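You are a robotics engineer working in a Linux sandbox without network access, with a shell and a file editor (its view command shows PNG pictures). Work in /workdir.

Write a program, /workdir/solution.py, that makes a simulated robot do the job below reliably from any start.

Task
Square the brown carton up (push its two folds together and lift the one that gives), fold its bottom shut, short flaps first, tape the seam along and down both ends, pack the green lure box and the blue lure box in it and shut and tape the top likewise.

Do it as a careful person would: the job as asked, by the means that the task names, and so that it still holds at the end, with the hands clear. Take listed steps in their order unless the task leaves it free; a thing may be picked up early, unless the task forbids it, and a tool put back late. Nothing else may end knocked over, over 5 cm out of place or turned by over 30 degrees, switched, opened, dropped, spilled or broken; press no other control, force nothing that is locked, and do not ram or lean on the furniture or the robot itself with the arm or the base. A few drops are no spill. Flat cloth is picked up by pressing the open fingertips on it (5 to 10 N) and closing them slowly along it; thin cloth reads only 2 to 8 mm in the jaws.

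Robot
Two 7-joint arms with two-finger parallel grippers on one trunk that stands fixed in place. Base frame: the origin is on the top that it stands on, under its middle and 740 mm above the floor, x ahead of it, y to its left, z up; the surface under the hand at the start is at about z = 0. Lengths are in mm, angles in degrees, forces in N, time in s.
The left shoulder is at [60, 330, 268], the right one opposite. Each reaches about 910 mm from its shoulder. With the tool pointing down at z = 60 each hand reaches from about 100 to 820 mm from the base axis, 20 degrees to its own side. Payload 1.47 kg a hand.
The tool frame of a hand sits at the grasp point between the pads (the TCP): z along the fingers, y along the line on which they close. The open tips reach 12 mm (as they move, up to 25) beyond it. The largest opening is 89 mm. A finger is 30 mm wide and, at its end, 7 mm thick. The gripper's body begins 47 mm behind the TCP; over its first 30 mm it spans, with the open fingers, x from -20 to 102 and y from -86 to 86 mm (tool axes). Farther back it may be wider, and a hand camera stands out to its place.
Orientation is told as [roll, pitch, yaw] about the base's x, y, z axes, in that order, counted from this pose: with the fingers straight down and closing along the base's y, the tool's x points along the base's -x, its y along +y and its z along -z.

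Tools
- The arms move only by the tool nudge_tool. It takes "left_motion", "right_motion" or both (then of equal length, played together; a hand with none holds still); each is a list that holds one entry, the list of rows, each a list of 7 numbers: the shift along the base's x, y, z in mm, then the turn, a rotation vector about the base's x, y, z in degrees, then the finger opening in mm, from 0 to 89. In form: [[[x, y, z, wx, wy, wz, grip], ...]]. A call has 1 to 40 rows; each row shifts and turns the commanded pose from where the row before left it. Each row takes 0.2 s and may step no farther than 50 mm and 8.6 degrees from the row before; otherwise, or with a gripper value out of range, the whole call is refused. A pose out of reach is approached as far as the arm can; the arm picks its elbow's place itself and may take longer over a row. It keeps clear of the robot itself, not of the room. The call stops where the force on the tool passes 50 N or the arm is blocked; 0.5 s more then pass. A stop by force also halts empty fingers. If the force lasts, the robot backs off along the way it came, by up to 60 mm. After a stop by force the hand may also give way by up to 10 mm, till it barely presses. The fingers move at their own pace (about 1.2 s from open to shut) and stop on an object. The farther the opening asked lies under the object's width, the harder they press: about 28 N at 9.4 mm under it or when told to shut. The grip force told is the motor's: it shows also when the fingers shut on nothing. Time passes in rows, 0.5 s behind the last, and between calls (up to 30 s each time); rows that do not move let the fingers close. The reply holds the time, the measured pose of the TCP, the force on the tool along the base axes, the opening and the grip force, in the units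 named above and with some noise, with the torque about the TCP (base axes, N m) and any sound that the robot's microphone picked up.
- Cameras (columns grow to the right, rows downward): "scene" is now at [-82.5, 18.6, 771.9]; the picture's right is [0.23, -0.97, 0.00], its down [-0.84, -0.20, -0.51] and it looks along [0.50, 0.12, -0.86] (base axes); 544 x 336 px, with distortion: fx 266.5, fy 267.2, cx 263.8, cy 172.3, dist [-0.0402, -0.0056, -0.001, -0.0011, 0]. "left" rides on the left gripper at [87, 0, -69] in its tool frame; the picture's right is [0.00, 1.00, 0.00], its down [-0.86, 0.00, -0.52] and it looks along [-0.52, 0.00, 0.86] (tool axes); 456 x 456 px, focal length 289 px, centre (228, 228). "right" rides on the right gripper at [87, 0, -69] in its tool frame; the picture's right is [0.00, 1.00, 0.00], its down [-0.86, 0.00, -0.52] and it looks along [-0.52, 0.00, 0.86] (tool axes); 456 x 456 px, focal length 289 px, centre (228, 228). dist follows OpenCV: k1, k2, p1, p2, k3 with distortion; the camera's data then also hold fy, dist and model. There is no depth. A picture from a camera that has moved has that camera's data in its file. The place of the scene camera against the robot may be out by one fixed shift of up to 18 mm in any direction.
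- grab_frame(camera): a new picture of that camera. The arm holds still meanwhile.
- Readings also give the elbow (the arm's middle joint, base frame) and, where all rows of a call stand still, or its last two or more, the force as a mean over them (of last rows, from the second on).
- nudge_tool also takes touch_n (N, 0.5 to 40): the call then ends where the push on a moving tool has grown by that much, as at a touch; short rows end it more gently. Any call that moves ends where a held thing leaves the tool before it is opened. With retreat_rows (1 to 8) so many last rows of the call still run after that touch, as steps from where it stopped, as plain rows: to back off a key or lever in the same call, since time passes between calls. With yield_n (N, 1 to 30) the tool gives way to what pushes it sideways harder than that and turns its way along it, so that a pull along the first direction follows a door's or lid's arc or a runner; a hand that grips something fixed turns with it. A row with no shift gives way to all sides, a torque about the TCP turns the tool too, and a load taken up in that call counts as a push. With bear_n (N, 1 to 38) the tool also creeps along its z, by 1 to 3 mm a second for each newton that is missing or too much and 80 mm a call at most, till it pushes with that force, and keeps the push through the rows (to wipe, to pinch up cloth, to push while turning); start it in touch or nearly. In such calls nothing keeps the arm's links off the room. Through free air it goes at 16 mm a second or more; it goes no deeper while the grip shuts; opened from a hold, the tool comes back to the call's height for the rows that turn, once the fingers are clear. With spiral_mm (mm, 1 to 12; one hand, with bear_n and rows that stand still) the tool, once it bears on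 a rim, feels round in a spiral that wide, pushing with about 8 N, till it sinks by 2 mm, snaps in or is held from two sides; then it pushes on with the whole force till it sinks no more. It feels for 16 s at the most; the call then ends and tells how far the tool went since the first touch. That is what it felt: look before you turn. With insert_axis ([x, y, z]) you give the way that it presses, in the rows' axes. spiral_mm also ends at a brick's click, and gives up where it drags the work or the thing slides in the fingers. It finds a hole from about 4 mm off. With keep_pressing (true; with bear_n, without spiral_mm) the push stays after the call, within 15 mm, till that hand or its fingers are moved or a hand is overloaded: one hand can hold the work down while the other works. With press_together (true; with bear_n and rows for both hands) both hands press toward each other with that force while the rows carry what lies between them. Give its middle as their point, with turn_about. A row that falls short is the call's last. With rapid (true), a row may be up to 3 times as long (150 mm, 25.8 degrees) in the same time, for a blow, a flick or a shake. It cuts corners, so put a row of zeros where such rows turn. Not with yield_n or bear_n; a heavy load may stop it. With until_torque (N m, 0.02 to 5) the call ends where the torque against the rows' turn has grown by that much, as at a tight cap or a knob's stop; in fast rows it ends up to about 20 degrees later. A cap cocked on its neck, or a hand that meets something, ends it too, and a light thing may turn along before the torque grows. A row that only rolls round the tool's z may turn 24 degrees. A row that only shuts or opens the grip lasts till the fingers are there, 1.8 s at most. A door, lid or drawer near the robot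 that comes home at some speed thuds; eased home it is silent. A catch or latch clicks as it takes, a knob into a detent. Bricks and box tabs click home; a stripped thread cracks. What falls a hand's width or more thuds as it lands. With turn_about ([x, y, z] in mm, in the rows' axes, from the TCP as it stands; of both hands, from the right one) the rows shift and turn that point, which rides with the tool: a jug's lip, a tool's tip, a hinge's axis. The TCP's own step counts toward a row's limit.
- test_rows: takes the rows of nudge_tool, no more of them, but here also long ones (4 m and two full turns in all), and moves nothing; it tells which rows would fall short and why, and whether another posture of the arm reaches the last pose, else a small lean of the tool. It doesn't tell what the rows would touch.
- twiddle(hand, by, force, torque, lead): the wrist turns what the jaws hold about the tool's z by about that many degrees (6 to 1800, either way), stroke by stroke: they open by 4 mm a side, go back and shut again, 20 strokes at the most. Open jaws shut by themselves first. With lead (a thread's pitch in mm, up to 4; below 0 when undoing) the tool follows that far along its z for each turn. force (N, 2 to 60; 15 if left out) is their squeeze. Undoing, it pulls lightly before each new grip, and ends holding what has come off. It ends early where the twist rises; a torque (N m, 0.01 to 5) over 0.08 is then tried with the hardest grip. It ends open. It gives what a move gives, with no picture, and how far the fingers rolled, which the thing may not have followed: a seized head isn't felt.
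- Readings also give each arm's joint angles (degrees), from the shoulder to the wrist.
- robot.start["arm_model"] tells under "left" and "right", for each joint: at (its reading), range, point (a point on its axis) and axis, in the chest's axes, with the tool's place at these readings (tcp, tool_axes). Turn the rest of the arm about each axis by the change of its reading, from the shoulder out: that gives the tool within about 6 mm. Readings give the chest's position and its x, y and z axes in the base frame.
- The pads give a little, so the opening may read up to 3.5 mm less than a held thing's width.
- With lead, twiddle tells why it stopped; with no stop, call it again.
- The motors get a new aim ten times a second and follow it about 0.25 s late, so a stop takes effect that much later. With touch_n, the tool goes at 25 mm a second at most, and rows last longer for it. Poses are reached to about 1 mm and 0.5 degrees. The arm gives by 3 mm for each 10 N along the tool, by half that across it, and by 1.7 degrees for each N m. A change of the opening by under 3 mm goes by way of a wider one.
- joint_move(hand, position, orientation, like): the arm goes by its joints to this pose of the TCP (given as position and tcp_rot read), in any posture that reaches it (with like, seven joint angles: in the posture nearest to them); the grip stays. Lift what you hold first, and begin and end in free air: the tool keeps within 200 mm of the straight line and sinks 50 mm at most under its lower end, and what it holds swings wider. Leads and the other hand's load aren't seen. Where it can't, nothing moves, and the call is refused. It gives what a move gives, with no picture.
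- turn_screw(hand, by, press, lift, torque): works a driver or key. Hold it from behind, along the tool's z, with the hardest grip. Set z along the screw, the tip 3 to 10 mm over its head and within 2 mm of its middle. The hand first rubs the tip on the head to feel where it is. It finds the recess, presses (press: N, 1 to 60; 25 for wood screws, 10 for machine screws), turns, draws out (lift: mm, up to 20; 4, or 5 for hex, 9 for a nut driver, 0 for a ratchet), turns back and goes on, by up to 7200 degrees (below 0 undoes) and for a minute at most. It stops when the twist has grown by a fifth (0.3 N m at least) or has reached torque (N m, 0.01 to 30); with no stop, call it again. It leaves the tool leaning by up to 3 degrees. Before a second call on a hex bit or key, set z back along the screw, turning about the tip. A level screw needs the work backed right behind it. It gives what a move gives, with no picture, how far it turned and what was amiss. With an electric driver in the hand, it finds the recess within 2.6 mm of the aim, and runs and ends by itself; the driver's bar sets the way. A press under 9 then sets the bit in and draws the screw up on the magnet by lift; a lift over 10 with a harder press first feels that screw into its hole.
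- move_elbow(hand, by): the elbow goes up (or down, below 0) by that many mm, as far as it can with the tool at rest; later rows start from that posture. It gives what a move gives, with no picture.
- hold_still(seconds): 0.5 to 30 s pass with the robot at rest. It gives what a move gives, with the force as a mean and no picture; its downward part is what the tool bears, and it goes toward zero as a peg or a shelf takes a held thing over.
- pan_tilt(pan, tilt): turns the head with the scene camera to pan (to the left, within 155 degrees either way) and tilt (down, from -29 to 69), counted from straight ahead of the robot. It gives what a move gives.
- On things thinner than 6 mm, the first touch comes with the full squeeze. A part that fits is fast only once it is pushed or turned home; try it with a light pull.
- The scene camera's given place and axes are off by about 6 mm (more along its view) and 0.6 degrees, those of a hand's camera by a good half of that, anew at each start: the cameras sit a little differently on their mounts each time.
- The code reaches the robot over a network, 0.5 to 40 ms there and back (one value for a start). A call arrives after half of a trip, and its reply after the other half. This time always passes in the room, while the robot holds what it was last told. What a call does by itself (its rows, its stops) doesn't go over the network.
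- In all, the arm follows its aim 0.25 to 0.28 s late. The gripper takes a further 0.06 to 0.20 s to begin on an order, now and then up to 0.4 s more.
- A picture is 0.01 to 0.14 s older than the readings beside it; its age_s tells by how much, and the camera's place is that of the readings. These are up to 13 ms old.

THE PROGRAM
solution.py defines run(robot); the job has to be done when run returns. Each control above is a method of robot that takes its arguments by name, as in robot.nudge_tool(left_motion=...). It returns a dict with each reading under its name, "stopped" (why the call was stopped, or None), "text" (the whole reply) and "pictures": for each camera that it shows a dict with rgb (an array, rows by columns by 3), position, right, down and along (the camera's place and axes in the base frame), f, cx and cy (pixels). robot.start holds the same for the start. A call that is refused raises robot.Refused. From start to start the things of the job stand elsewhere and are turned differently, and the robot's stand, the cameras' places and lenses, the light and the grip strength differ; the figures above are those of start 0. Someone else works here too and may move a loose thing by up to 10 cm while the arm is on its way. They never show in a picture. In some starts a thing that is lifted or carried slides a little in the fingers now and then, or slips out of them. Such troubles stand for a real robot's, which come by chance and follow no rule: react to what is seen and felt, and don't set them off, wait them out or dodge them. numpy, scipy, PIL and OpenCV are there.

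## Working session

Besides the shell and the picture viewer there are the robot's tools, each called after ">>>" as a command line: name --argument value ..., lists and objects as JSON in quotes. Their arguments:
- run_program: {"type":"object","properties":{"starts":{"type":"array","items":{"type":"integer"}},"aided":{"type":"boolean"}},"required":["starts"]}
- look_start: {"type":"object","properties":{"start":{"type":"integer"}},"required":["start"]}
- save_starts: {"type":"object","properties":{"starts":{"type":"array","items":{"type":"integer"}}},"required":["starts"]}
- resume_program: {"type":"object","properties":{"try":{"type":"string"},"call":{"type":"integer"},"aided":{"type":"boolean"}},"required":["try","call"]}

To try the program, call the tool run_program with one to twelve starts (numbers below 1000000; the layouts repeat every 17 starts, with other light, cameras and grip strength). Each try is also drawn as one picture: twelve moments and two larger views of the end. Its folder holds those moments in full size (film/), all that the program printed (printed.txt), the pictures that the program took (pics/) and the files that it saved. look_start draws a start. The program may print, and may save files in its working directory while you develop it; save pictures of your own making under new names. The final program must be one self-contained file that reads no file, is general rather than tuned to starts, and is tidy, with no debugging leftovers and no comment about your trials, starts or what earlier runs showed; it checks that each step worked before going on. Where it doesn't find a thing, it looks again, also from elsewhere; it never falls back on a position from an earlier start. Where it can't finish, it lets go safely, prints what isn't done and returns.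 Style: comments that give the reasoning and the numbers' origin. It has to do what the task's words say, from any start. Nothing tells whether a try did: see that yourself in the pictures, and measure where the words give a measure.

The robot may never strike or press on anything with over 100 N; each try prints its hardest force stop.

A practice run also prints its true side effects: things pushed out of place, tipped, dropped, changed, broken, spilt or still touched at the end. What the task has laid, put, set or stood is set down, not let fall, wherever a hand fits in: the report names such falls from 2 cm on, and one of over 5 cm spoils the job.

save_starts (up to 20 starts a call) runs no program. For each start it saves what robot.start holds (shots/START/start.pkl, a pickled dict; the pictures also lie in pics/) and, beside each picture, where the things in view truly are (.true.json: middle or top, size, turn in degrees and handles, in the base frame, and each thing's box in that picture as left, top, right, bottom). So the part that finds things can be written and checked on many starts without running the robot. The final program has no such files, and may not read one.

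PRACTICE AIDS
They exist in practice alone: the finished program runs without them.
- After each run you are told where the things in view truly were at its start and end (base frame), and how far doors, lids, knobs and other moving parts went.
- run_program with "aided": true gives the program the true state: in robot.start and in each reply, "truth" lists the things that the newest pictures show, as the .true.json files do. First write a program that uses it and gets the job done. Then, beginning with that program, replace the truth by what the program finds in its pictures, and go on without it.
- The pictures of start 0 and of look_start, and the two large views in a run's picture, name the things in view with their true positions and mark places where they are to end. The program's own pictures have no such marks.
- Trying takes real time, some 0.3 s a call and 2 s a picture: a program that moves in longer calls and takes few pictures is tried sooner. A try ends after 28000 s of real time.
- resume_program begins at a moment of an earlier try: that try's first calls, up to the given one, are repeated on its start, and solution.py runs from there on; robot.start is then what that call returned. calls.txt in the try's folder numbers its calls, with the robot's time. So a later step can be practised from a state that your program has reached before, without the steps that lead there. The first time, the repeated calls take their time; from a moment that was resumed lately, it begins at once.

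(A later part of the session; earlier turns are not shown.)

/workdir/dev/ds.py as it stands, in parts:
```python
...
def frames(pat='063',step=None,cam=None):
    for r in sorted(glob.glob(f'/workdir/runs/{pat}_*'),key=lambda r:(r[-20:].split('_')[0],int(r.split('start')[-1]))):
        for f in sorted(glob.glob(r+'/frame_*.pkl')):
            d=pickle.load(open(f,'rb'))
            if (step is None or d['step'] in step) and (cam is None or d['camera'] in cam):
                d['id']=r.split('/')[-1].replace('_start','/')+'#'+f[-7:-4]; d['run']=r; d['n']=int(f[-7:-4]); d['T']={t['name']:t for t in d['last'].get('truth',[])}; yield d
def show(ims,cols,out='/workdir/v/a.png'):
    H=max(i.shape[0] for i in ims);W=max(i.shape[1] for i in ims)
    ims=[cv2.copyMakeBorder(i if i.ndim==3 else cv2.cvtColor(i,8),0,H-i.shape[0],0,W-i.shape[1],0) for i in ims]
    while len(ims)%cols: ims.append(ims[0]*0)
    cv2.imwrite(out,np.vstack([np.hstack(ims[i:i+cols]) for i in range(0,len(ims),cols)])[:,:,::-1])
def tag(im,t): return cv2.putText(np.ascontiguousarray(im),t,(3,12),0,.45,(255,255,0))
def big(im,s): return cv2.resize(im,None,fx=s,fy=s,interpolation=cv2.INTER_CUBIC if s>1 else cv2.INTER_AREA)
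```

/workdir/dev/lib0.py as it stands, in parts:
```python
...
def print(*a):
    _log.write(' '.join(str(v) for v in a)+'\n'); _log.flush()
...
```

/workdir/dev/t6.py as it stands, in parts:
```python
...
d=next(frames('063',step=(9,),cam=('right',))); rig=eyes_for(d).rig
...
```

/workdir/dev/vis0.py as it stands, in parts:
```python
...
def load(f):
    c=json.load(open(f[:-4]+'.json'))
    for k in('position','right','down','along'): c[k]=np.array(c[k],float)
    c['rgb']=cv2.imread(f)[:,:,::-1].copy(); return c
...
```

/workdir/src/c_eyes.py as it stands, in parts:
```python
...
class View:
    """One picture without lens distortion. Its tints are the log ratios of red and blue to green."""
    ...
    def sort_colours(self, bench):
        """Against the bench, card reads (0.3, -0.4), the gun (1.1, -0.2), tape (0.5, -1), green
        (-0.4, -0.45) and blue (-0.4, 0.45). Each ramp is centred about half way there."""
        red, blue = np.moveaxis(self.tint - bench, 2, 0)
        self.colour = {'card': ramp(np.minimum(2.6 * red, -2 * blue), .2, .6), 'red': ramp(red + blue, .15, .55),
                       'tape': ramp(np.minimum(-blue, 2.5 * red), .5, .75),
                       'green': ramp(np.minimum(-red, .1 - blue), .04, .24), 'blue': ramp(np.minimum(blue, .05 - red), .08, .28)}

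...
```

```bash
cd /workdir/dev; W=150 ./sm 065; cd ..; awk '/^===== 7/{p=1} p' runs/065_start19/log.txt | cut -c1-230 | head -90
```

```text
065_start17: 
    [7 #215] the right hand finds nothing firm to press on ["('fold the long bottom flaps', self.fold_long_flaps), ('tape", 'self.strip(carton)']
    [8 #323] the carton has not turned over ["raise Trouble('the carton has not turned over')"]
    [8 #343] the hands find no hold on the carton ['keep_squeeze(0)', "raise Trouble('the hands find no hold on the carton')"] (again)
065_start19: 
    [7 #204] the right hand finds nothing firm to press on ["('fold the long bottom flaps', self.fold_long_flaps), ('tape", 'self.strip(carton)']
    [7 #270] it found no way there; nothing moved ["('fold the long bottom flaps', self.fold_long_flaps), ('tape", 'self.put_back()']
    [7 #283] the gun is not to be seen as it should be ["('fold the long bottom flaps', self.fold_long_flaps), ('tape", 'self.take_gun()'] (again) (again)
065_start22: 
===== 7 tape the bottom call 145
#146 321s pic scene blue@[265,316,16]y0t0 brown@[224,-36,119]y-92t90 green@[159,166,16]y-149t0 lbf:86.5 rbf:86.6 redt@[175,-491,29]y10t0
   > find_standing (0.92 297.72 -38.49 88.11 0.34 87.00 44.81 45.64)
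#147 321s pic scene blue@[265,316,16]y0t0 brown@[224,-36,119]y-92t90 green@[159,166,16]y-149t0 lbf:86.5 rbf:86.6 redt@[175,-491,29]y10t0
   > taped 000000000000000000000
#148 321s pic right blue@[265,316,16]y0t0 brown@[224,-36,119]y-92t90 green@[159,166,16]y-149t0 lbf:86.5 rbf:86.6 redt@[175,-491,29]y10t0
   > find_gun (0.78 [ 171.  -486.2    0. ] y9.8)
#149 321s pic right blue@[265,316,16]y0t0 brown@[224,-36,119]y-92t90 green@[159,166,16]y-149t0 lbf:86.5 rbf:86.6 redt@[175,-491,29]y10t0
   > find_gun (0.78 [ 171.1 -486.1    0. ] y9.9)
#150 323s nudge R [ 345 -478  345] F[ 0.4 -0.3 -0.4] w59.6   
#151 326s joint R [ 169 -543  209] F[-0.2 -0.5  0.6] w59.6 q[-37 -52 -20 158 -18  72 -61]   
#152 328s joint R [  92 -517  108] F[0.  1.  0.9] w59.6 q[ -97  -25  -24  167   26   68 -144]   
#153 328s pic right blue@[265,316,16]y0t0 brown@[224,-36,119]y-92t90 green@[159,166,16]y-149t0 lbf:86.5 redt@[175,-491,29]y10t0
   > find_gun (0.83 [ 170.  -487.1    0. ] y10.1)
#154 329s nudge R [  91 -518   62] F[0.5 0.  0.4] w59.6   
#155 331s nudge R [ 123 -512   32] F[ 0.3 -0.9  0.7] w59.6 {'touch_n': 6}  
#156 333s nudge R [ 123 -513   32] F[-0.2  0.8  0.7] w21.8 g28   
#157 333s pic right blue@[265,316,16]y0t0 brown@[224,-36,119]y-92t90 green@[159,166,16]y-149t0 lbf:86.5 redt@[175,-486,29]y10t0
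   > held_gun (45.49 [-51.  -17.   31.5])
#158 336s nudge R [ 143 -502  202] F[ 0.1 -0.2 -4.1] w21.8 g28   
#159 336s pic scene blue@[265,316,16]y0t0 brown@[224,-36,119]y-92t90 green@[159,166,16]y-149t0 lbf:86.5 rbf:86.6 redt@[195,-475,199]y10t0
   > find_standing (0.94 297.28 -41.20 87.71 -0.03 87.00 45.16 45.00)
#160 337s nudge L [302 446 330] F[ 0.2 -0.4  1.1] w89.0   
#161 341s joint L [300  28 290] F[ 0.1 -0.2  1.1] w89.0 q[ 32 -26  12 134  17  63 123]   
#162 343s nudge L [301  27 223] F[ 0.5  0.2 -0.7] w89.0   
#163 344s nudge L [301  27 221] F[ 0.3 -0.5  4.7] w79.7   
#164 346s nudge L [301  28 217] F[1.2 0.6 4.2] w65.4   
#165 347s nudge L [301  29 211] F[-0.2  0.9  8.2] w56.4   
#166 348s nudge L [303  29 202] F[-0.3  1.5 10.1] w50.0   
#167 349s nudge L [302  29 196] F[ 0.2  1.6 10.7] w50.0   
#168 350s nudge L [302  28 191] F[0.5 1.5 9.7] w50.0   
#169 352s nudge L [303  28 188] F[ 0.1  2.8 13.2] w52.6   
#170 354s nudge L [303  28 187] F[-1.6  4.2 18.1] w52.6   
#171 355s nudge L [303  28 187] F[-1.4  2.9 21.3] w53.0   
#172 356s nudge L [304  28 187] F[-1.1  6.1 23.6] w53.5   
#173 360s joint R [ 293 -224  414] F[-0.7  0.8 -4.3] w21.8 g29 q[ 60 -23 -55 111  28 119   3]   
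#174 360s pic right bbf:90.3 blue@[265,316,16]y0t0 brown@[227,-36,119]y-92t90 bw:90.3 fbf:90.3 green@[159,166,16]y-149t0 lbf:90.0 rbf:90.0 redt@[292,-172,386]y87t89
   > held_gun (45.26 [-50.5 -17.   31.5])
#175 362s nudge R [ 294 -165  345] F[ 0.8 -0.1 -3.7] w21.8 g28   
#176 363s nudge R [ 294 -165  345] F[-1.1 -0.5 -3.7] w21.8 g28   
#177 364s nudge R [ 295 -164  341] F[ 0.4 -0.1 -4.4] w21.8 g28   
#178 366s nudge R [ 295 -164  337] F[ 0.1 -0.3 -0.6] w21.8 g28  rip  
#179 367s nudge R [ 295 -164  335] F[-0.4 -0.2  2.6] w21.8 g28   
#180 369s nudge R [ 293 -208  335] F[0.8 1.  1.5] w21.8 g28  rip  
#181 370s nudge R [ 293 -207  335] F[0.  0.6 1.7] w21.8 g28   
#182 371s nudge R [ 293 -209  334] F[-0.8 -0.9  4.5] w21.8 g28   
#183 374s nudge R [ 291 -253  333] F[ 0.5 -0.1  2.4] w21.8 g28  rip  
#184 376s nudge R [ 287 -343  404] F[ 0.1  0.8 -5. ] w21.8 g28  rip snap  
#185 377s nudge L [302  29 209] F[0.1 0.3 0.9] w49.3  STOP row 3 (left hand): the held thing left the tool; the commanded p 
#186 379s nudge L [299  31 230] F[ 0.2  0.  -1. ] w49.3   
#187 380s nudge L [299  30 230] F[ 0.2  0.5 -0.7] w88.9   
#188 385s joint L [239 -19 242] F[ 0.1 -0.1  0.2] w88.9 q[ 50 -24  23 141 -21  52 -97]   
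#189 386s nudge L [239 -18 186] F[ 0.  -0.3  0.2] w88.9   
#190 388s nudge L [240 -19 181] F[-1.1  1.8  3.7] w88.9   
#191 389s nudge L [241 -20 181] F[-1.6  5.1 15.7] w89.1   
#192 391s nudge L [241 -20 181] F[ 0.9  8.1 21.4] w89.1   
#193 392s nudge L [241 -21 181] F[ 0.8  6.2 23.8] w89.1   
#194 392s pic right bbf:90.3 blue@[265,316,16]y0t0 brown@[225,-36,119]y-92t90 bw:90.3 fbf:90.3 green@[159,166,16]y-149t0 lbf:90.0 rbf:90.0 redt@[286,-291,377]y89t91
   > held_gun (45.28 [-50.3 -17.   31.5])
#195 396s nudge R [308 135 317] F[ 0.1  0.7 -2.8] w21.8 g28   
#196 397s nudge R [306 135 316] F[ 0.2  0.5 -4.1] w21.8 g28   
#197 399s nudge R [307 129 315] F[-0.4 -0.6 -4.2] w21.8 g28   
#198 400s nudge R [307 123 314] F[-0.3  2.3 -3.7] w21.8 g28   
#199 401s nudge R [306 119 314] F[-0.1  4.  -4.3] w21.8 g28   
#200 403s nudge R [306 116 315] F[ 0.8  4.1 -4.7] w21.8 g28   
#201 404s nudge R [306 114 315] F[-0.3  6.2 -3.7] w21.8 g28   
#202 405s nudge R [306 112 316] F[-0.7  6.1 -4. ] w22.4 g28   
#203 406s nudge R [306 111 316] F[ 0.4  5.6 -3.7] w22.4 g27   
#204 408s nudge R [306 109 316] F[ 1.   6.1 -4.7] w22.4 g28   
TROUBLE the right hand finds nothing firm to press on ["('fold the long bottom flaps', self.fold_long_flaps), ('tape", 'self.strip(carton)']
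#205 408s pic scene bbf:90.2 blue@[265,316,16]y0t0 brown@[224,-40,119]y-92t90 bw:90.4 fbf:90.3 green@[159,166,16]y-149t0 lbf:90.0 rbf:90.0 redt@[304,128,260]y106t91
#206 408s pic right bbf:90.2 blue@[265,316,16]y0t0 brown@[224,-40,119]y-92t90 bw:90.4 fbf:90.3 green@[159,166,16]y-149t0 lbf:90.0 rbf:90.0 redt@[304,128,260]y106t91
   > held_gun (45.09 [-49.6 -17.   31.5])
#207 412s joint R [ 325 -175  367] F[ 0.5  0.7 -3.7] w22.0 g28 q[ 43 -45 -38 141  32  77 -47]  rip snap  
#208 414s joint R [ 144 -503  201] F[-0.5  0.  -4. ] w22.0 g28 q[-44 -98 -66 167 -28  84 -63]   
#209 416s nudge R [ 124 -511   51] F[ 0.4 -0.4 -3.2] w22.0 g28   
#210 418s nudge R [ 124 -512   32] F[ 0.2  0.2 -4.1] w22.0 g28 {'touch_n': 5} STOP row 9 (right hand): the force on the tool changed by as much as  
#211 420s nudge R [ 124 -512   32] F[-0.1  0.9  0. ] w54.8   
#212 421s nudge R [  93 -517  114] F[ 1.   0.  -0.9] w54.8   
#213 424s joint R [  74 -513  286] F[ 0.6 -0.3 -0.3] w54.8 q[-20 -74 -32 144 -27 108 -48]   
#214 426s joint R [ 344 -479  345] F[0.6 0.5 0. ] w54.8 q[ 14 -37 -30 125 -16  87  -8]   
#215 428s nudge L [232 -24 292] F[-0.1  0.2  1.2] w88.7   
#216 431s joint L [301 446 330] F[-0.7 -0.2 -0.4] w88.7 q[ 32 -56 -34 133 -27  96   7]   
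===== 7 tape the bottom call 216
#217 431s pic scene blue@[265,316,16]y0t0 brown@[221,-47,119]y-98t90 green@[159,166,16]y-149t0 rbf:89.9 redt@[177,-485,29]y10t0
   > find_standing (0.92 295.05 -58.27 81.61 0.33 87.00 45.06 45.56)
#218 431s pic scene blue@[265,316,16]y0t0 brown@[221,-47,119]y-98t90 green@[159,166,16]y-149t0 rbf:89.9 redt@[177,-485,29]y10t0
   > taped 111111111100000000000
#219 431s pic right blue@[265,316,16]y0t0 brown@[221,-47,119]y-98t90 green@[159,166,16]y-149t0 rbf:89.9 redt@[177,-485,29]y10t0
   > find_gun (0.78 [ 172.3 -480.5    0. ] y10.0)
```

```bash
cd /workdir; for s in 17 22; do echo == $s; awk '/^===== 7/{p=1} /^===== 8/{p=0} p' runs/065_start$s/log.txt | awk '/held_gun/{n++} n==3' | cut -c1-150 | head -42; done
```

```text
== 17
   > held_gun (47.37 [-51.8 -17.   31.5])
#206 417s nudge R [302 142 316] F[-0.2  0.8 -4.9] w22.3 g28   
#207 419s nudge R [302 142 316] F[ 0.2  0.3 -4.4] w22.3 g28   
#208 420s nudge R [302 136 316] F[-0.1  0.5 -3.4] w22.3 g28   
#209 422s nudge R [301 129 315] F[-0.4  1.  -4.6] w22.3 g28   
#210 423s nudge R [301 125 316] F[-0.9  4.2 -3.9] w22.3 g28   
#211 424s nudge R [301 122 316] F[ 0.   4.5 -4.2] w22.3 g28  rip  
#212 425s nudge R [302 120 316] F[ 0.6  5.8 -4.5] w22.3 g28   
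#213 426s nudge R [302 118 317] F[ 0.   5.5 -3.8] w22.2 g28   
#214 428s nudge R [302 117 317] F[ 0.   5.7 -4.9] w22.2 g29   
#215 429s nudge R [302 116 317] F[-0.5  5.1 -4.1] w22.2 g28   
TROUBLE the right hand finds nothing firm to press on ["('fold the long bottom flaps', self.fold_long_flaps), ('tape", 'self.strip(carton)']
#216 429s pic scene bbf:90.2 blue@[264,314,16]y180t0 brown@[223,-38,119]y-91t90 bw:90.1 fbf:90.3 green@[173,180,16]y0t0 lbf:90.0 rbf:90.0 redt@[299,13
#217 429s pic right bbf:90.1 blue@[264,314,16]y180t0 brown@[223,-38,119]y-91t90 bw:90.1 fbf:90.3 green@[173,180,16]y0t0 lbf:90.0 rbf:90.0 redt@[299,13
== 22
   > held_gun (45.98 [-50.2 -17.   31.5])
#177 365s nudge R [306 137 315] F[ 0.   0.7 -4.2] w22.0 g21   
#178 366s nudge R [306 137 314] F[-0.6  0.2 -3.9] w22.0 g21   
#179 368s nudge R [305 131 314] F[-0.5 -0.4 -3.3] w22.0 g21   
#180 369s nudge R [305 126 315] F[ 0.3  2.4 -3.9] w22.0 g22   
#181 370s nudge R [305 122 315] F[ 0.3  3.5 -5.2] w22.0 g21  rip  
#182 371s nudge R [305 120 315] F[ 0.4  5.4 -3.3] w22.4 g21   
#183 373s nudge R [305 118 316] F[-0.3  5.2 -2.9] w22.4 g22   
#184 374s nudge R [305 116 316] F[ 1.3  6.3 -4.2] w22.4 g20   
#185 375s nudge R [305 116 329] F[ 0.   5.6 -3.1] w22.4 g20  rip  
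#186 376s nudge R [305 114 330] F[ 0.3  6.7 -4.4] w22.7 g21   
#187 378s nudge R [306 114 344] F[ 0.7  7.2 -5. ] w22.7 g21  rip  
#188 382s nudge R [301 -25 358] F[ 0.7  0.1 -3.6] w21.7 g21   
#189 383s nudge R [301 -25 355] F[ 0.2 -0.6 -4.4] w21.7 g21   
#190 384s nudge R [301 -25 352] F[ 0.  -1.1  0.9] w21.7 g21  rip  
#191 386s nudge R [301 -25 352] F[-0.1  0.6  3.3] w21.7 g21   
#192 388s nudge R [300 -65 351] F[-0.3  0.4  2.7] w21.7 g22  rip  
#193 390s nudge R [ 299 -104  351] F[0.1 1.3 2.9] w21.7 g21  rip  
#194 392s nudge R [ 298 -145  351] F[0.  0.8 2.6] w21.7 g21  rip  
#195 395s nudge R [ 296 -184  351] F[1.1 0.5 3.1] w21.7 g22  rip rip  
#196 397s nudge R [ 294 -225  351] F[-0.7  1.4  3.9] w21.7 g21  rip  
#197 400s nudge R [ 292 -296  300] F[-0.7 -0.2 -4.3] w21.7 g21   
#198 401s nudge R [ 293 -292  300] F[-0.1  0.6 -4.2] w21.7 g21   
#199 402s nudge R [ 293 -288  300] F[ 0.  -3.4 -3.8] w21.7 g21   
#200 404s nudge R [ 293 -286  301] F[ 0.1 -4.  -4.1] w21.7 g21  rip  
#201 405s nudge R [ 294 -285  300] F[-1.1 -5.3 -3. ] w22.4 g21   
#202 406s nudge R [ 293 -284  300] F[-1.5 -6.2 -2.8] w22.4 g21   
#203 407s nudge R [ 293 -284  286] F[-0.4 -6.  -3.2] w22.4 g21  rip  
#204 409s nudge R [ 293 -284  272] F[ 0.  -4.7 -3.4] w22.4 g20  rip  
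#205 410s nudge R [ 294 -283  272] F[ 0.3 -5.7 -3.3] w22.4 g21   
#206 413s nudge R [ 289 -402  423] F[ 0.1  0.3 -4.3] w22.4 g21  snap  
#207 415s nudge L [240 -17 264] F[ 0.6 -0.3 -0.5] w88.9   
#208 418s joint L [302 446 330] F[ 0.6 -0.6  0.5] w88.9 q[ 32 -56 -34 133 -27  96   7]   
#209 418s pic right blue@[240,286,16]y-128t0 brown@[221,-32,119]y-92t90 green@[99,134,16]y30t0 lbf:90.0 rbf:90.0 redt@[288,-351,402]y89t90
```

```bash
cd /workdir; awk '/^===== 7/{n++} n==2' runs/065_start19/log.txt | cut -c1-150 | tail -n +8| head -75 | grep -v "pic "; sed -n '/^#270/,/^#276/p' runs/065_start19/log.txt | cut -c1-200
```

```text
   > find_gun (0.78 [ 172.2 -480.4    0. ] y10.0)
#221 434s nudge R [ 345 -478  344] F[-0.4 -0.3 -0.5] w59.7   
#222 436s joint R [ 166 -542  208] F[ 0.3  0.6 -0.5] w59.7 q[-37 -53 -20 159 -19  73 -60]   
#223 439s joint R [  93 -512  107] F[0.7 0.5 1.3] w59.7 q[ -97  -26  -24  168   26   68 -144]   
   > find_gun (0.83 [ 171.3 -481.6    0. ] y10.4)
#225 440s nudge R [  94 -513   63] F[-0.7 -0.5  0.1] w59.7   
#226 442s nudge R [ 124 -507   31] F[ 0.  -0.3  0.3] w59.7 {'touch_n': 6}  
#227 444s nudge R [ 124 -508   31] F[-0.8 -0.7 -0.2] w21.8 g28   
   > held_gun (45.47 [-51.  -17.   31.5])
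#229 447s nudge R [ 144 -498  201] F[-0.4 -0.1 -4.3] w21.8 g28   
   > find_standing (0.95 294.72 -61.72 82.05 1.77 90.00 90.00 90.00)
#231 450s joint R [ 272 -242  414] F[-0.7  0.3 -4.2] w21.8 g28 q[-81 -30  51 110  36 146 -38]   
#232 451s nudge L [302 446 331] F[ 0.5 -0.2  0.2] w88.7   
#233 454s joint L [239 -34 242] F[ 0.1 -0.7  0.7] w88.7 q[ 99 -22 -21 139 -41  58 -87]   
#234 455s nudge L [241 -34 187] F[ 0.2 -0.4  0.6] w88.7   
#235 456s nudge L [240 -34 182] F[0.4 0.4 2.3] w88.7   
#236 458s nudge L [241 -35 181] F[-0.5  5.1 14.7] w88.8   
#237 459s nudge L [242 -36 181] F[ 2.2  6.7 20.5] w88.8   
#238 460s nudge L [242 -36 181] F[ 0.9  7.1 24.4] w89.4   
   > held_gun (45.35 [-50.3 -17.   31.5])
#240 465s nudge R [320 112 312] F[ 0.   1.5 -5.2] w21.8 g28   
#241 466s nudge R [321 112 313] F[ 0.2 -0.8 -3.5] w21.8 g28   
#242 468s nudge R [320 106 314] F[ 0.3 -1.  -4.4] w21.8 g28   
#243 469s nudge R [320 101 314] F[ 0.3  3.5 -3.9] w21.8 g28   
#244 470s nudge R [319  98 314] F[ 0.6  4.1 -3.6] w21.8 g28   
#245 471s nudge R [319  97 315] F[ 1.8  3.6 -2.7] w21.8 g28   
#246 472s nudge R [319  95 315] F[ 0.6  4.6 -4.3] w21.8 g28   
#247 473s nudge R [319  94 315] F[ 0.6  5.9 -3.5] w21.8 g28   
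#248 475s nudge R [319  93 329] F[-0.1  5.  -3.7] w21.8 g28  rip  
#249 476s nudge R [318  92 330] F[ 1.5  5.8 -3.8] w22.4 g28   
#250 478s nudge R [318  92 344] F[ 1.9  4.7 -3.5] w22.4 g28  rip  
#251 479s nudge R [318  91 345] F[ 2.7  6.  -4. ] w22.4 g28   
#252 483s nudge R [299 -48 357] F[ 0.  -0.4 -3. ] w22.2 g28  rip  
#253 484s nudge R [299 -48 356] F[-1.3 -0.9  2.4] w22.2 g28   
#254 486s nudge R [293 -86 355] F[-0.5  1.4  3. ] w22.2 g28  rip  
#255 489s nudge R [ 288 -127  355] F[0.5 1.6 4.1] w22.2 g27  rip  
#256 491s nudge R [ 283 -167  354] F[-0.1  1.   2.7] w22.2 g28  rip  
#257 493s nudge R [ 277 -205  355] F[1.2 0.  2. ] w22.2 g28  rip rip  
#258 494s nudge R [ 276 -205  355] F[-0.1 -1.1  3.7] w22.2 g28   
#259 497s nudge R [ 271 -244  354] F[0.3 1.  3. ] w22.2 g28  rip  
#260 500s nudge R [ 261 -316  298] F[ 0.   0.6 -4.3] w22.2 g28   
#261 501s nudge R [ 262 -312  299] F[-0.4 -2.3 -4.2] w22.2 g28   
#262 502s nudge R [ 262 -309  298] F[-0.5 -6.4 -3.5] w22.2 g27  rip  
#263 503s nudge R [ 262 -308  299] F[-0.7 -5.7 -3.3] w22.7 g28   
#264 504s nudge R [ 263 -307  299] F[-1.2 -8.  -3.5] w22.7 g28   
#265 506s nudge R [ 263 -307  285] F[-1.1 -7.4 -4.6] w22.7 g28   
#266 508s nudge R [ 264 -306  270] F[-0.5 -7.7 -3.4] w22.7 g27  rip  
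#267 510s nudge R [ 247 -420  422] F[-0.5  0.6 -3.7] w22.1 g28  snap  
#268 512s nudge L [240 -33 263] F[ 0.1  0.  -0.1] w88.7   
#269 515s joint L [301 445 330] F[-0.4  0.3  0. ] w88.7 q[ 32 -56 -33 133 -27  96   7]   
   > held_gun (46.35 [-51.4 -17.   31.5])
TROUBLE it found no way there; nothing moved ["('fold the long bottom flaps', self.fold_long_flaps), ('tape", 'self.put_back()']
   > held_gun (46.37 [-51.3 -17.   31.5])
   > held_gun (46.35 [-51.3 -17.   31.5])
   > held_gun (46.41 [-51.3 -17.   31.5])
#270 515s pic right bbf:89.8 blue@[265,316,16]y0t0 brown@[220,-48,119]y-98t90 fbf:90.2 green@[159,166,16]y-149t0 rbf:89.9 redt@[252,-365,398]y83t91
   > held_gun (46.35 [-51.4 -17.   31.5])
TROUBLE it found no way there; nothing moved ["('fold the long bottom flaps', self.fold_long_flaps), ('tape", 'self.put_back()']
#271 515s pic scene bbf:89.8 blue@[265,316,16]y0t0 brown@[220,-48,119]y-98t90 fbf:90.2 green@[159,166,16]y-149t0 rbf:89.9 redt@[252,-365,398]y83t91
#272 515s pic right bbf:89.8 blue@[265,316,16]y0t0 brown@[220,-48,119]y-98t90 fbf:90.2 green@[159,166,16]y-149t0 rbf:89.9 redt@[252,-365,398]y83t91
   > held_gun (46.37 [-51.3 -17.   31.5])
#273 515s pic right bbf:89.8 blue@[265,316,16]y0t0 brown@[220,-48,119]y-98t90 fbf:90.2 green@[159,166,16]y-149t0 rbf:89.9 redt@[252,-365,398]y83t91
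   > held_gun (46.35 [-51.3 -17.   31.5])
#274 515s pic right bbf:89.8 blue@[265,316,16]y0t0 brown@[220,-48,119]y-98t90 fbf:90.2 green@[159,166,16]y-149t0 rbf:89.9 redt@[252,-365,398]y83t91
   > held_gun (46.41 [-51.3 -17.   31.5])
===== 7 tape the bottom call 274
#275 515s pic scene bbf:89.8 blue@[265,316,16]y0t0 brown@[220,-48,119]y-98t90 fbf:90.2 green@[159,166,16]y-149t0 rbf:89.9 redt@[252,-365,398]y83t91
   > find_standing (0.92 294.31 -59.19 81.74 0.33 87.00 45.02 45.55)
#276 515s pic scene bbf:89.8 blue@[265,316,16]y0t0 brown@[220,-48,119]y-98t90 fbf:90.2 green@[159,166,16]y-149t0 rbf:89.9 redt@[252,-365,398]y83t91
```

```bash
cd /workdir; python3 - <<'E'
import pickle
for r,fs in (('065_start19',(194,205)),('065_start17',(205,216))):
  for f in fs:
    try: d=pickle.load(open(f'runs/{r}/frame_{f:03d}.pkl','rb'))
    except Exception as e: print(e); continue
    l=d['last']; print(r,f,[ (k,l[k]) for k in ('left_position','left_wrist_force','left_moment','right_position','right_tcp_rot','right_wrist_force','right_moment','right_width')])
    for t in l['truth']:
        if t['name'] in('brown carton','red tape gun') or 'wall' in t['name']: print('    ',t['name'],t['centre'],t.get('yaw'),t.get('tilt'),t.get('now'))
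E
```

```text
065_start19 194 [('left_position', [240.9, -20.6, 180.6]), ('left_wrist_force', [0.8, 6.2, 23.8]), ('left_moment', [0.55, 0.2, 0.0]), ('right_position', [287.0, -343.1, 403.7]), ('right_tcp_rot', [-55.0, -30.1, -147.2]), ('right_wrist_force', [-0.1, -0.1, -4.5]), ('right_moment', [-0.24, -0.01, 0.01]), ('right_width', 21.8)]
     brown carton [225.0, -36.0, 119.0] -92.0 90 None
     red tape gun [286.0, -291.0, 377.0] 89.0 91 None
     brown carton left wall [305.0, 73.0, 119.0] None None 89.7
     brown carton back wall [378.0, -41.0, 119.0] None None 90.3
065_start19 205 [('left_position', [240.0, -23.7, 180.7]), ('left_wrist_force', [0.2, 1.0, 21.4]), ('left_moment', [0.37, 0.19, -0.24]), ('right_position', [306.0, 109.0, 315.8]), ('right_tcp_rot', [-1.2, -44.5, 178.5]), ('right_wrist_force', [1.0, 6.1, -4.7]), ('right_moment', [1.32, -0.09, -0.04]), ('right_width', 22.4)]
     brown carton [224.0, -40.0, 119.0] -92.0 90 None
     red tape gun [304.0, 128.0, 260.0] 106.0 91 None
     brown carton left wall [305.0, 69.0, 119.0] None None 89.7
     brown carton back wall [377.0, -46.0, 119.0] None None 90.4
065_start17 205 [('left_position', [240.7, -16.4, 180.7]), ('left_wrist_force', [0.2, 7.5, 22.7]), ('left_moment', [0.46, 0.18, -0.04]), ('right_position', [300.1, -338.0, 404.9]), ('right_tcp_rot', [-53.7, -28.6, -147.2]), ('right_wrist_force', [-0.6, -0.3, -4.1]), ('right_moment', [-0.24, -0.01, -0.01]), ('right_width', 22.3)]
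     brown carton [224.0, -34.0, 119.0] -90.0 90 None
     red tape gun [298.0, -289.0, 381.0] 90.0 90 None
     brown carton left wall [302.0, 77.0, 119.0] None None 89.9
     brown carton back wall [377.0, -35.0, 119.0] None None 90.1
065_start17 216 [('left_position', [239.7, -19.3, 180.7]), ('left_wrist_force', [1.2, 1.9, 19.5]), ('left_moment', [0.3, 0.11, -0.21]), ('right_position', [301.7, 115.6, 316.9]), ('right_tcp_rot', [-0.4, -42.7, -180.0]), ('right_wrist_force', [-0.5, 5.1, -4.1]), ('right_moment', [1.1, 0.04, -0.11]), ('right_width', 22.2)]
     brown carton [223.0, -38.0, 119.0] -91.0 90 None
     red tape gun [299.0, 134.0, 265.0] 97.0 90 None
     brown carton left wall [301.0, 73.0, 119.0] None None 89.9
     brown carton back wall [376.0, -40.0, 119.0] None None 90.1
```

```bash
cd /workdir; awk '/^===== 8/{p=1} /^===== 10/{p=0} p' runs/065_start17/log.txt | grep -v "nudge" | cut -c1-220 | head -70; sed -n '/^#310/,/^#320/p' runs/065_start17/log.txt | cut -c1-150; cat dev/ds.py
```

```text
===== 8 turn the carton over call 289
#290 552s pic scene blue@[264,314,16]y180t0 brown@[221,-44,119]y-98t90 green@[173,180,16]y0t0 rbf:89.8 redt@[192,-516,29]y12t0
   > find_lure green (0.87 [171.9 175.6  16. ] y1.0)
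#291 552s pic scene blue@[264,314,16]y180t0 brown@[221,-44,119]y-98t90 green@[173,180,16]y0t0 rbf:89.8 redt@[192,-516,29]y12t0
   > find_lure blue (0.75 [255.5 312.6  16. ] y2.0)
#292 552s pic scene blue@[264,314,16]y180t0 brown@[221,-44,119]y-98t90 green@[173,180,16]y0t0 rbf:89.8 redt@[192,-516,29]y12t0
   > find_standing (0.94 296.36 -54.76 82.06 -0.02 90.00 90.00 90.00)
#293 552s pic scene blue@[264,314,16]y180t0 brown@[221,-44,119]y-98t90 green@[173,180,16]y0t0 rbf:89.8 redt@[192,-516,29]y12t0
   > taped 111111111111111111111
#295 558s joint L [328 122 217] F[ 0.8 -0.6  0.2] w59.5 q[ 34 -17 -23 144  41  72  82]   
#296 561s joint R [ 278 -234  217] F[0.1 0.7 0.1] w59.6 q[-10 -36  -6 158  38  84  77]   
#320 599s joint R [ 345 -478  345] F[ 0.8 -0.6 -1.1] w59.4 q[ 15 -37 -30 125 -17  87  -7]   
#321 602s joint L [302 445 331] F[-0.5  0.6 -0.2] w59.7 q[ 32 -56 -33 133 -27  96   8]   
#322 602s pic scene blue@[264,314,16]y180t0 brown@[379,-34,45]y-90t90 green@[173,180,16]y0t0 redt@[192,-516,29]y12t0
   > find_standing (0.94 301.14 -36.10 90.28 0.91 1.76 0.43 0.04)
#323 602s pic scene blue@[264,314,16]y180t0 brown@[379,-34,45]y-90t90 green@[173,180,16]y0t0 redt@[192,-516,29]y12t0
   > taped 100000000000000000000
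TROUBLE the carton has not turned over ["raise Trouble('the carton has not turned over')"]
#324 602s pic scene blue@[264,314,16]y180t0 brown@[379,-34,45]y-90t90 green@[173,180,16]y0t0 redt@[192,-516,29]y12t0
===== 8 turn the carton over call 324
#325 602s pic scene blue@[264,314,16]y180t0 brown@[379,-34,45]y-90t90 green@[173,180,16]y0t0 redt@[192,-516,29]y12t0
   > find_lure green (0.87 [172.1 181.9  16. ] y0.0)
#326 602s pic scene blue@[264,314,16]y180t0 brown@[379,-34,45]y-90t90 green@[173,180,16]y0t0 redt@[192,-516,29]y12t0
   > find_lure blue (0.76 [255.9 312.6  16. ] y1.0)
#327 602s pic scene blue@[264,314,16]y180t0 brown@[379,-34,45]y-90t90 green@[173,180,16]y0t0 redt@[192,-516,29]y12t0
   > find_standing (0.93 301.82 -36.01 90.07 0.84 90.00 90.01 90.00)
#328 602s pic scene blue@[264,314,16]y180t0 brown@[379,-34,45]y-90t90 green@[173,180,16]y0t0 redt@[192,-516,29]y12t0
   > taped 100000000000000000000
#330 607s joint L [308 144 217] F[-0.8 -0.4 -0.1] w59.7 q[ 18 -27 -12 152  44  71  84]   
#331 610s joint R [ 309 -215  217] F[-1.4  0.3  0.1] w59.4 q[ 11 -26 -19 151  35  79  79]   
TROUBLE the hands find no hold on the carton ['keep_squeeze(0)', "raise Trouble('the hands find no hold on the carton')"]
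#344 624s pic scene bbf:89.6 blue@[264,314,16]y180t0 brown@[380,-35,48]y-90t91 bw:90.3 fbf:90.0 green@[173,180,16]y0t0 lbf:89.7 ltf:23.1 rbf:89.7 rtf:18.1
#347 631s joint R [ 345 -478  345] F[-0.6 -0.2 -0.2] w59.8 q[ 15 -38 -30 125 -17  87  -7]   
#348 634s joint L [301 446 331] F[ 0.2 -0.2  0.2] w59.6 q[ 32 -56 -33 133 -27  96   7]   
===== 8 turn the carton over call 348
#349 634s pic scene blue@[264,314,16]y180t0 brown@[386,-19,45]y-93t90 green@[173,180,16]y0t0 ltf:8.0 redt@[192,-516,29]y12t0 rtf:5.1
   > find_lure green (0.89 [170.6 181.8  16. ] y0.0)
#350 634s pic scene blue@[264,314,16]y180t0 brown@[386,-19,45]y-93t90 green@[173,180,16]y0t0 ltf:8.0 redt@[192,-516,29]y12t0 rtf:5.1
   > find_lure blue (0.75 [255.8 312.9  16. ] y1.0)
#351 634s pic scene blue@[264,314,16]y180t0 brown@[386,-19,45]y-93t90 green@[173,180,16]y0t0 ltf:8.0 redt@[192,-516,29]y12t0 rtf:5.1
   > find_standing (0.89 309.86 -16.66 87.08 0.17 90.00 90.00 90.00)
#352 634s pic scene blue@[264,314,16]y180t0 brown@[386,-19,45]y-93t90 green@[173,180,16]y0t0 ltf:8.0 redt@[192,-516,29]y12t0 rtf:5.1
   > taped 010000000000000000000
#354 638s joint L [326 162 218] F[-0.3  1.1 -0.1] w59.6 q[ 32 -23 -28 148  37  71  84]   
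#355 641s joint R [ 307 -196  217] F[-0.3  0.1 -0.2] w59.8 q[ -1 -27  -4 152  42  80  78]   
TROUBLE the hands find no hold on the carton ['keep_squeeze(0)', "raise Trouble('the hands find no hold on the carton')"]
#368 656s pic scene bbf:89.6 blue@[264,314,16]y180t0 brown@[389,-20,47]y-93t91 bw:90.3 fbf:90.0 green@[173,180,16]y0t0 lbf:89.7 ltf:24.9 rbf:89.7 rtf:21.8
#371 662s joint R [ 345 -478  345] F[-0.2  0.5  0.5] w59.7 q[ 15 -37 -30 125 -16  87  -8]   
#372 664s joint L [301 445 330] F[0.1 0.  0.8] w59.7 q[ 38 -59 -35 132 -30  99  11]   
===== 8 turn the carton over call 372
#373 664s pic scene blue@[264,314,16]y180t0 brown@[395,-3,45]y-96t90 green@[173,180,16]y0t0 ltf:9.8 redt@[192,-516,29]y12t0 rtf:7.5
   > find_lure green (0.88 [170.7 174.2  16. ] y1.0)
#374 664s pic scene blue@[264,314,16]y180t0 brown@[395,-3,45]y-96t90 green@[173,180,16]y0t0 ltf:9.8 redt@[192,-516,29]y12t0 rtf:7.5
   > find_lure blue (0.75 [255.4 312.8  16. ] y2.0)
#375 664s pic scene blue@[264,314,16]y180t0 brown@[395,-3,45]y-96t90 green@[173,180,16]y0t0 ltf:9.8 redt@[192,-516,29]y12t0 rtf:7.5
   > find_standing (0.87 319.23 3.69 83.89 -0.07 90.00 90.00 90.00)
#376 664s pic scene blue@[264,314,16]y180t0 brown@[395,-3,45]y-96t90 green@[173,180,16]y0t0 ltf:9.8 redt@[192,-516,29]y12t0 rtf:7.5
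   > taped 000000000000000000000
===== 9 pack the green lure box call 376
#377 664s pic scene blue@[264,314,16]y180t0 brown@[395,-3,45]y-96t90 green@[173,180,16]y0t0 ltf:9.8 redt@[192,-516,29]y12t0 rtf:7.5
   > find_standing (0.91 318.08 3.34 84.63 -0.75 5.61 0.25 -0.10)
#378 664s pic scene blue@[264,314,16]y180t0 brown@[395,-3,45]y-96t90 green@[173,180,16]y0t0 ltf:9.8 redt@[192,-516,29]y12t0 rtf:7.5
   > find_lure green (0.88 [172.  181.9  16. ] y0.0)
   > plan_lure green (23.13 right y0.0 0 ([318.6   9.3  44. ] ..))
#380 673s joint R [200 162 397] F[-0.4  0.3  0.7] w79.4 q[ 70 -15   3 117   2  48  27]   
#381 675s joint R [183 167 156] F[ 0.2 -0.4 -0.3] w79.4 q[ 77  12  -1 114   0  53  75]   
#382 675s pic right bbf:89.6 blue@[264,314,16]y180t0 brown@[395,-3,45]y-96t90 bw:90.2 fbf:90.0 green@[173,180,16]y0t0 lbf:89.7 ltf:9.8 rbf:89.7 rtf:7.5
   > lure_below right ([172.  177.9  16. ] y0.0)
#392 694s pic right bbf:89.6 blue@[264,314,16]y180t0 brown@[396,-2,45]y-96t90 bw:90.2 fbf:90.0 green@[319,9,24]y-65t1 lbf:89.7 ltf:9.8 rbf:89.7 rtf:7.5
   > lure_below right ([316.4   7.   24. ] y114.6)
#310 582s nudge L [338 100 132] F[ 0.5 13.  -1.3] w61.4 R [ 333 -177  133] F[ -0.1 -13.9  -0.4] w61.2   
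#311 584s nudge L [307 104  69] F[-0.1 14.2 -0.8] w60.8 R [ 308 -173   71] F[ -1.  -14.5  -0.6] w61.2   
#312 586s nudge L [307 104  67] F[-0.1 14.6  0.1] w60.8 R [ 308 -174   70] F[ -0.5 -14.5  -0.5] w61.2   
#313 587s nudge L [307 104  65] F[-0.6 14.2 -0.7] w60.8 R [ 308 -173   67] F[  0.4 -14.6  -0.7] w61.2   
#314 588s nudge L [307 104  64] F[ 0.4 14.8  0.6] w60.8 R [ 308 -173   66] F[ -0.4 -15.3  -0.8] w61.2   
#315 590s nudge L [307 104  62] F[-0.5 14.1 -0.8] w60.8 R [ 308 -173   63] F[ -0.5 -15.2   0.5] w61.2   
#316 591s nudge L [307 104  60] F[ 0.6 15.9  1.3] w61.3 R [ 308 -173   61] F[  0.1 -16.1  -0.9] w61.2   
#317 592s nudge L [308 104  60] F[-0.3 15.5  5.6] w62.1 R [ 308 -173   60] F[  0.7 -15.3   4.8] w61.3   
#318 593s nudge L [306 119  62] F[-0.2 -0.4  1. ] w59.7 R [ 306 -186   63] F[-0.2 -0.2 -0.4] w59.4  STOP row 3 (left hand): the held thing left the to
#319 596s nudge L [304 137 187] F[ 0.3  0.5 -0.3] w59.7 R [ 306 -207  188] F[-0.7  0.6  0.6] w59.4   
#320 599s joint R [ 345 -478  345] F[ 0.8 -0.6 -1.1] w59.4 q[ 15 -37 -30 125 -17  87  -7]   
import glob,pickle,numpy as np,cv2,re
def frames(pat='063',step=None,cam=None):
    for r in sorted(glob.glob(f'/workdir/runs/{pat}_*'),key=lambda r:(r[-20:].split('_')[0],int(r.split('start')[-1]))):
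        for f in sorted(glob.glob(r+'/frame_*.pkl')):
            d=pickle.load(open(f,'rb'))
            if (step is None or d['step'] in step) and (cam is None or d['camera'] in cam):
                d['id']=r.split('/')[-1].replace('_start','/')+'#'+f[-7:-4]; d['run']=r; d['n']=int(f[-7:-4]); d['T']={t['name']:t for t in d['last'].get('truth',[])}; yield d
def show(ims,cols,out='/workdir/v/a.png'):
    H=max(i.shape[0] for i in ims);W=max(i.shape[1] for i in ims)
    ims=[cv2.copyMakeBorder(i if i.ndim==3 else cv2.cvtColor(i,8),0,H-i.shape[0],0,W-i.shape[1],0) for i in ims]
    while len(ims)%cols: ims.append(ims[0]*0)
    cv2.imwrite(out,np.vstack([np.hstack(ims[i:i+cols]) for i in range(0,len(ims),cols)])[:,:,::-1])
def tag(im,t): return cv2.putText(np.ascontiguousarray(im),t,(3,12),0,.45,(255,255,0))
def big(im,s): return cv2.resize(im,None,fx=s,fy=s,interpolation=cv2.INTER_CUBIC if s>1 else cv2.INTER_AREA)
```

```bash
cd /workdir/dev; cat vt.py | head -60; cat > t7.py <<'E'
from vt import *
from ds import *
ims=[]
for d in frames('065',cam=['scene']):
    if (d['id'],) and d['id'] in ('065/17#323','065/17#293','065/19#147','065/19#218','065/22#131','065/17#328'):
        print(d['id'])
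        v=View(d['pic']); v.sort_colours(d['cal'][1]['scene'])
        a=d['pic']['rgb'][60:260,170:370]; 
        ims+= [tag(big(a,1.5),d['id']), big((v.colour['tape'][60:260,170:370]*255).astype(np.uint8),1.5)]
show(ims,4)
E
python3 t7.py
```

```text
import sys,time
from ds import *
exec(''.join(open('/workdir/src/'+f).read() for f in('a_geom.py','b_arm.py','c_eyes.py')))
np.set_printoptions(precision=1,suppress=True,linewidth=200)
class R:
    def __init__(s,d): s.start=d['last']; s.d=d
    def grab_frame(s,camera): return dict(s.d['last'],text='',pictures={s.d['camera']:s.d['pic']})
_E={}
def eyes_for(d):
    if d['run'] not in _E: _E[d['run']]=Eyes(Rig(R(d)))
    e=_E[d['run']]; e.rig.robot.d=d; e.rig.last=dict(d['last']); return e
def view_of(d): return eyes_for(d).picture(d['camera'])
def overlay(v,d,solids=(),layer=None,S=3,box=None):
    rgb=d['pic']['rgb']
    if 'dist' in d['pic']: rgb=cv2.undistort(rgb,np.vstack([np.column_stack([np.diag(v.focal), v.centre - .5]), Z]),vec(*d['pic']['dist']))
    im=cv2.resize(rgb,tuple((v.size*S).tolist()),interpolation=cv2.INTER_CUBIC).astype(np.float32)*1.3
    if layer is not None: im=im*.45+cv2.resize(layer,tuple((v.size*S).tolist()),interpolation=0)[...,None]*vec(120,120,120)
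    im[...,2]+=cv2.resize(1-v.seen,tuple((v.size*S).tolist()),interpolation=0)*90
    im=np.clip(im,0,255).astype(np.uint8)
    for s in solids: cv2.polylines(im,[cv2.convexHull(((v.project(s)*S-.5)*16).astype(np.int32))],True,(0,255,0),1,cv2.LINE_AA,4)
    if box: im=im[box[1]*S:box[3]*S,box[0]*S:box[2]*S]
    return tag(im,d['id'])
def T(d,key): return next((t for n,t in d['T'].items() if n.endswith(key)),None)
def true_flat(d):
    w=T(d,'inside')
    if w: u=heading(w['yaw']+180); return level(w['top'])+np.cross(u,Z)*37+u*110,u
def true_standing(d,waist):
    th=90
    for k,f in (('back wall',lambda a:180-a),('left wall',lambda a:a),('right wall',lambda a:a)):
        if T(d,k): th=f(T(d,k)['now'])
    f=d['T'].get('brown carton')
    if f: u=heading(f['yaw']); u*=np.sign(u[1]); a=np.cross(u,Z); return level(f['centre'])+(a*sin(th)-u*cos(th))*76*(1 if waist>100 else -1),yaw_of(u),90-th
    f=T(d,'inside')
    if f: u=heading(f['yaw']); u*=np.sign(u[1]); return level(f['top']),yaw_of(u),90-th
import os
def calibrated(pat):
    """eyes per run, calibrated as in step 3"""
    fn=f'/tmp/cal_{pat}.pkl'
    if os.path.exists(fn): return pickle.load(open(fn,'rb'))
    out={}; runs={}
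    for d in frames(pat,step=(0,3)): runs.setdefault(d['run'],[]).append(d)
    for r,ds_ in runs.items():
        view_of(ds_[0])
        lefts=[d for d in ds_ if d['step']==3 and d['camera']=='left'][-2:]
        if len(lefts)<2: continue
        views=[view_of(d) for d in lefts]; e=eyes_for(ds_[-1]); e.calibrate(views); out[r]=e.correction,e.bench
    pickle.dump(out,open(fn,'wb')); return out
def ceyes(d,cal):
    e=eyes_for(d); e.correction,e.bench=cal[d['run']]; return e
def cview(d,cal,**k): return ceyes(d,cal).picture(d['camera'],**k)
def true_held(d,rig):
    t=T(d,'tape gun')
    if not t or 'handles' not in t: return None
    tcp,R=rig.measured(RIGHT); c=R.T@(vec(*t['centre'])-tcp)
    h=R.T@(vec(*t['handles'][0])-tcp); a=unit((c-h)*vec(1,0,1)); b=upright(X,-40).T[:,1]; A=np.column_stack([a,b,np.cross(a,b)])
    return c-A@vec(0,0,29),A
065/17#293
065/17#323
065/17#328
065/19#147
065/19#218
```

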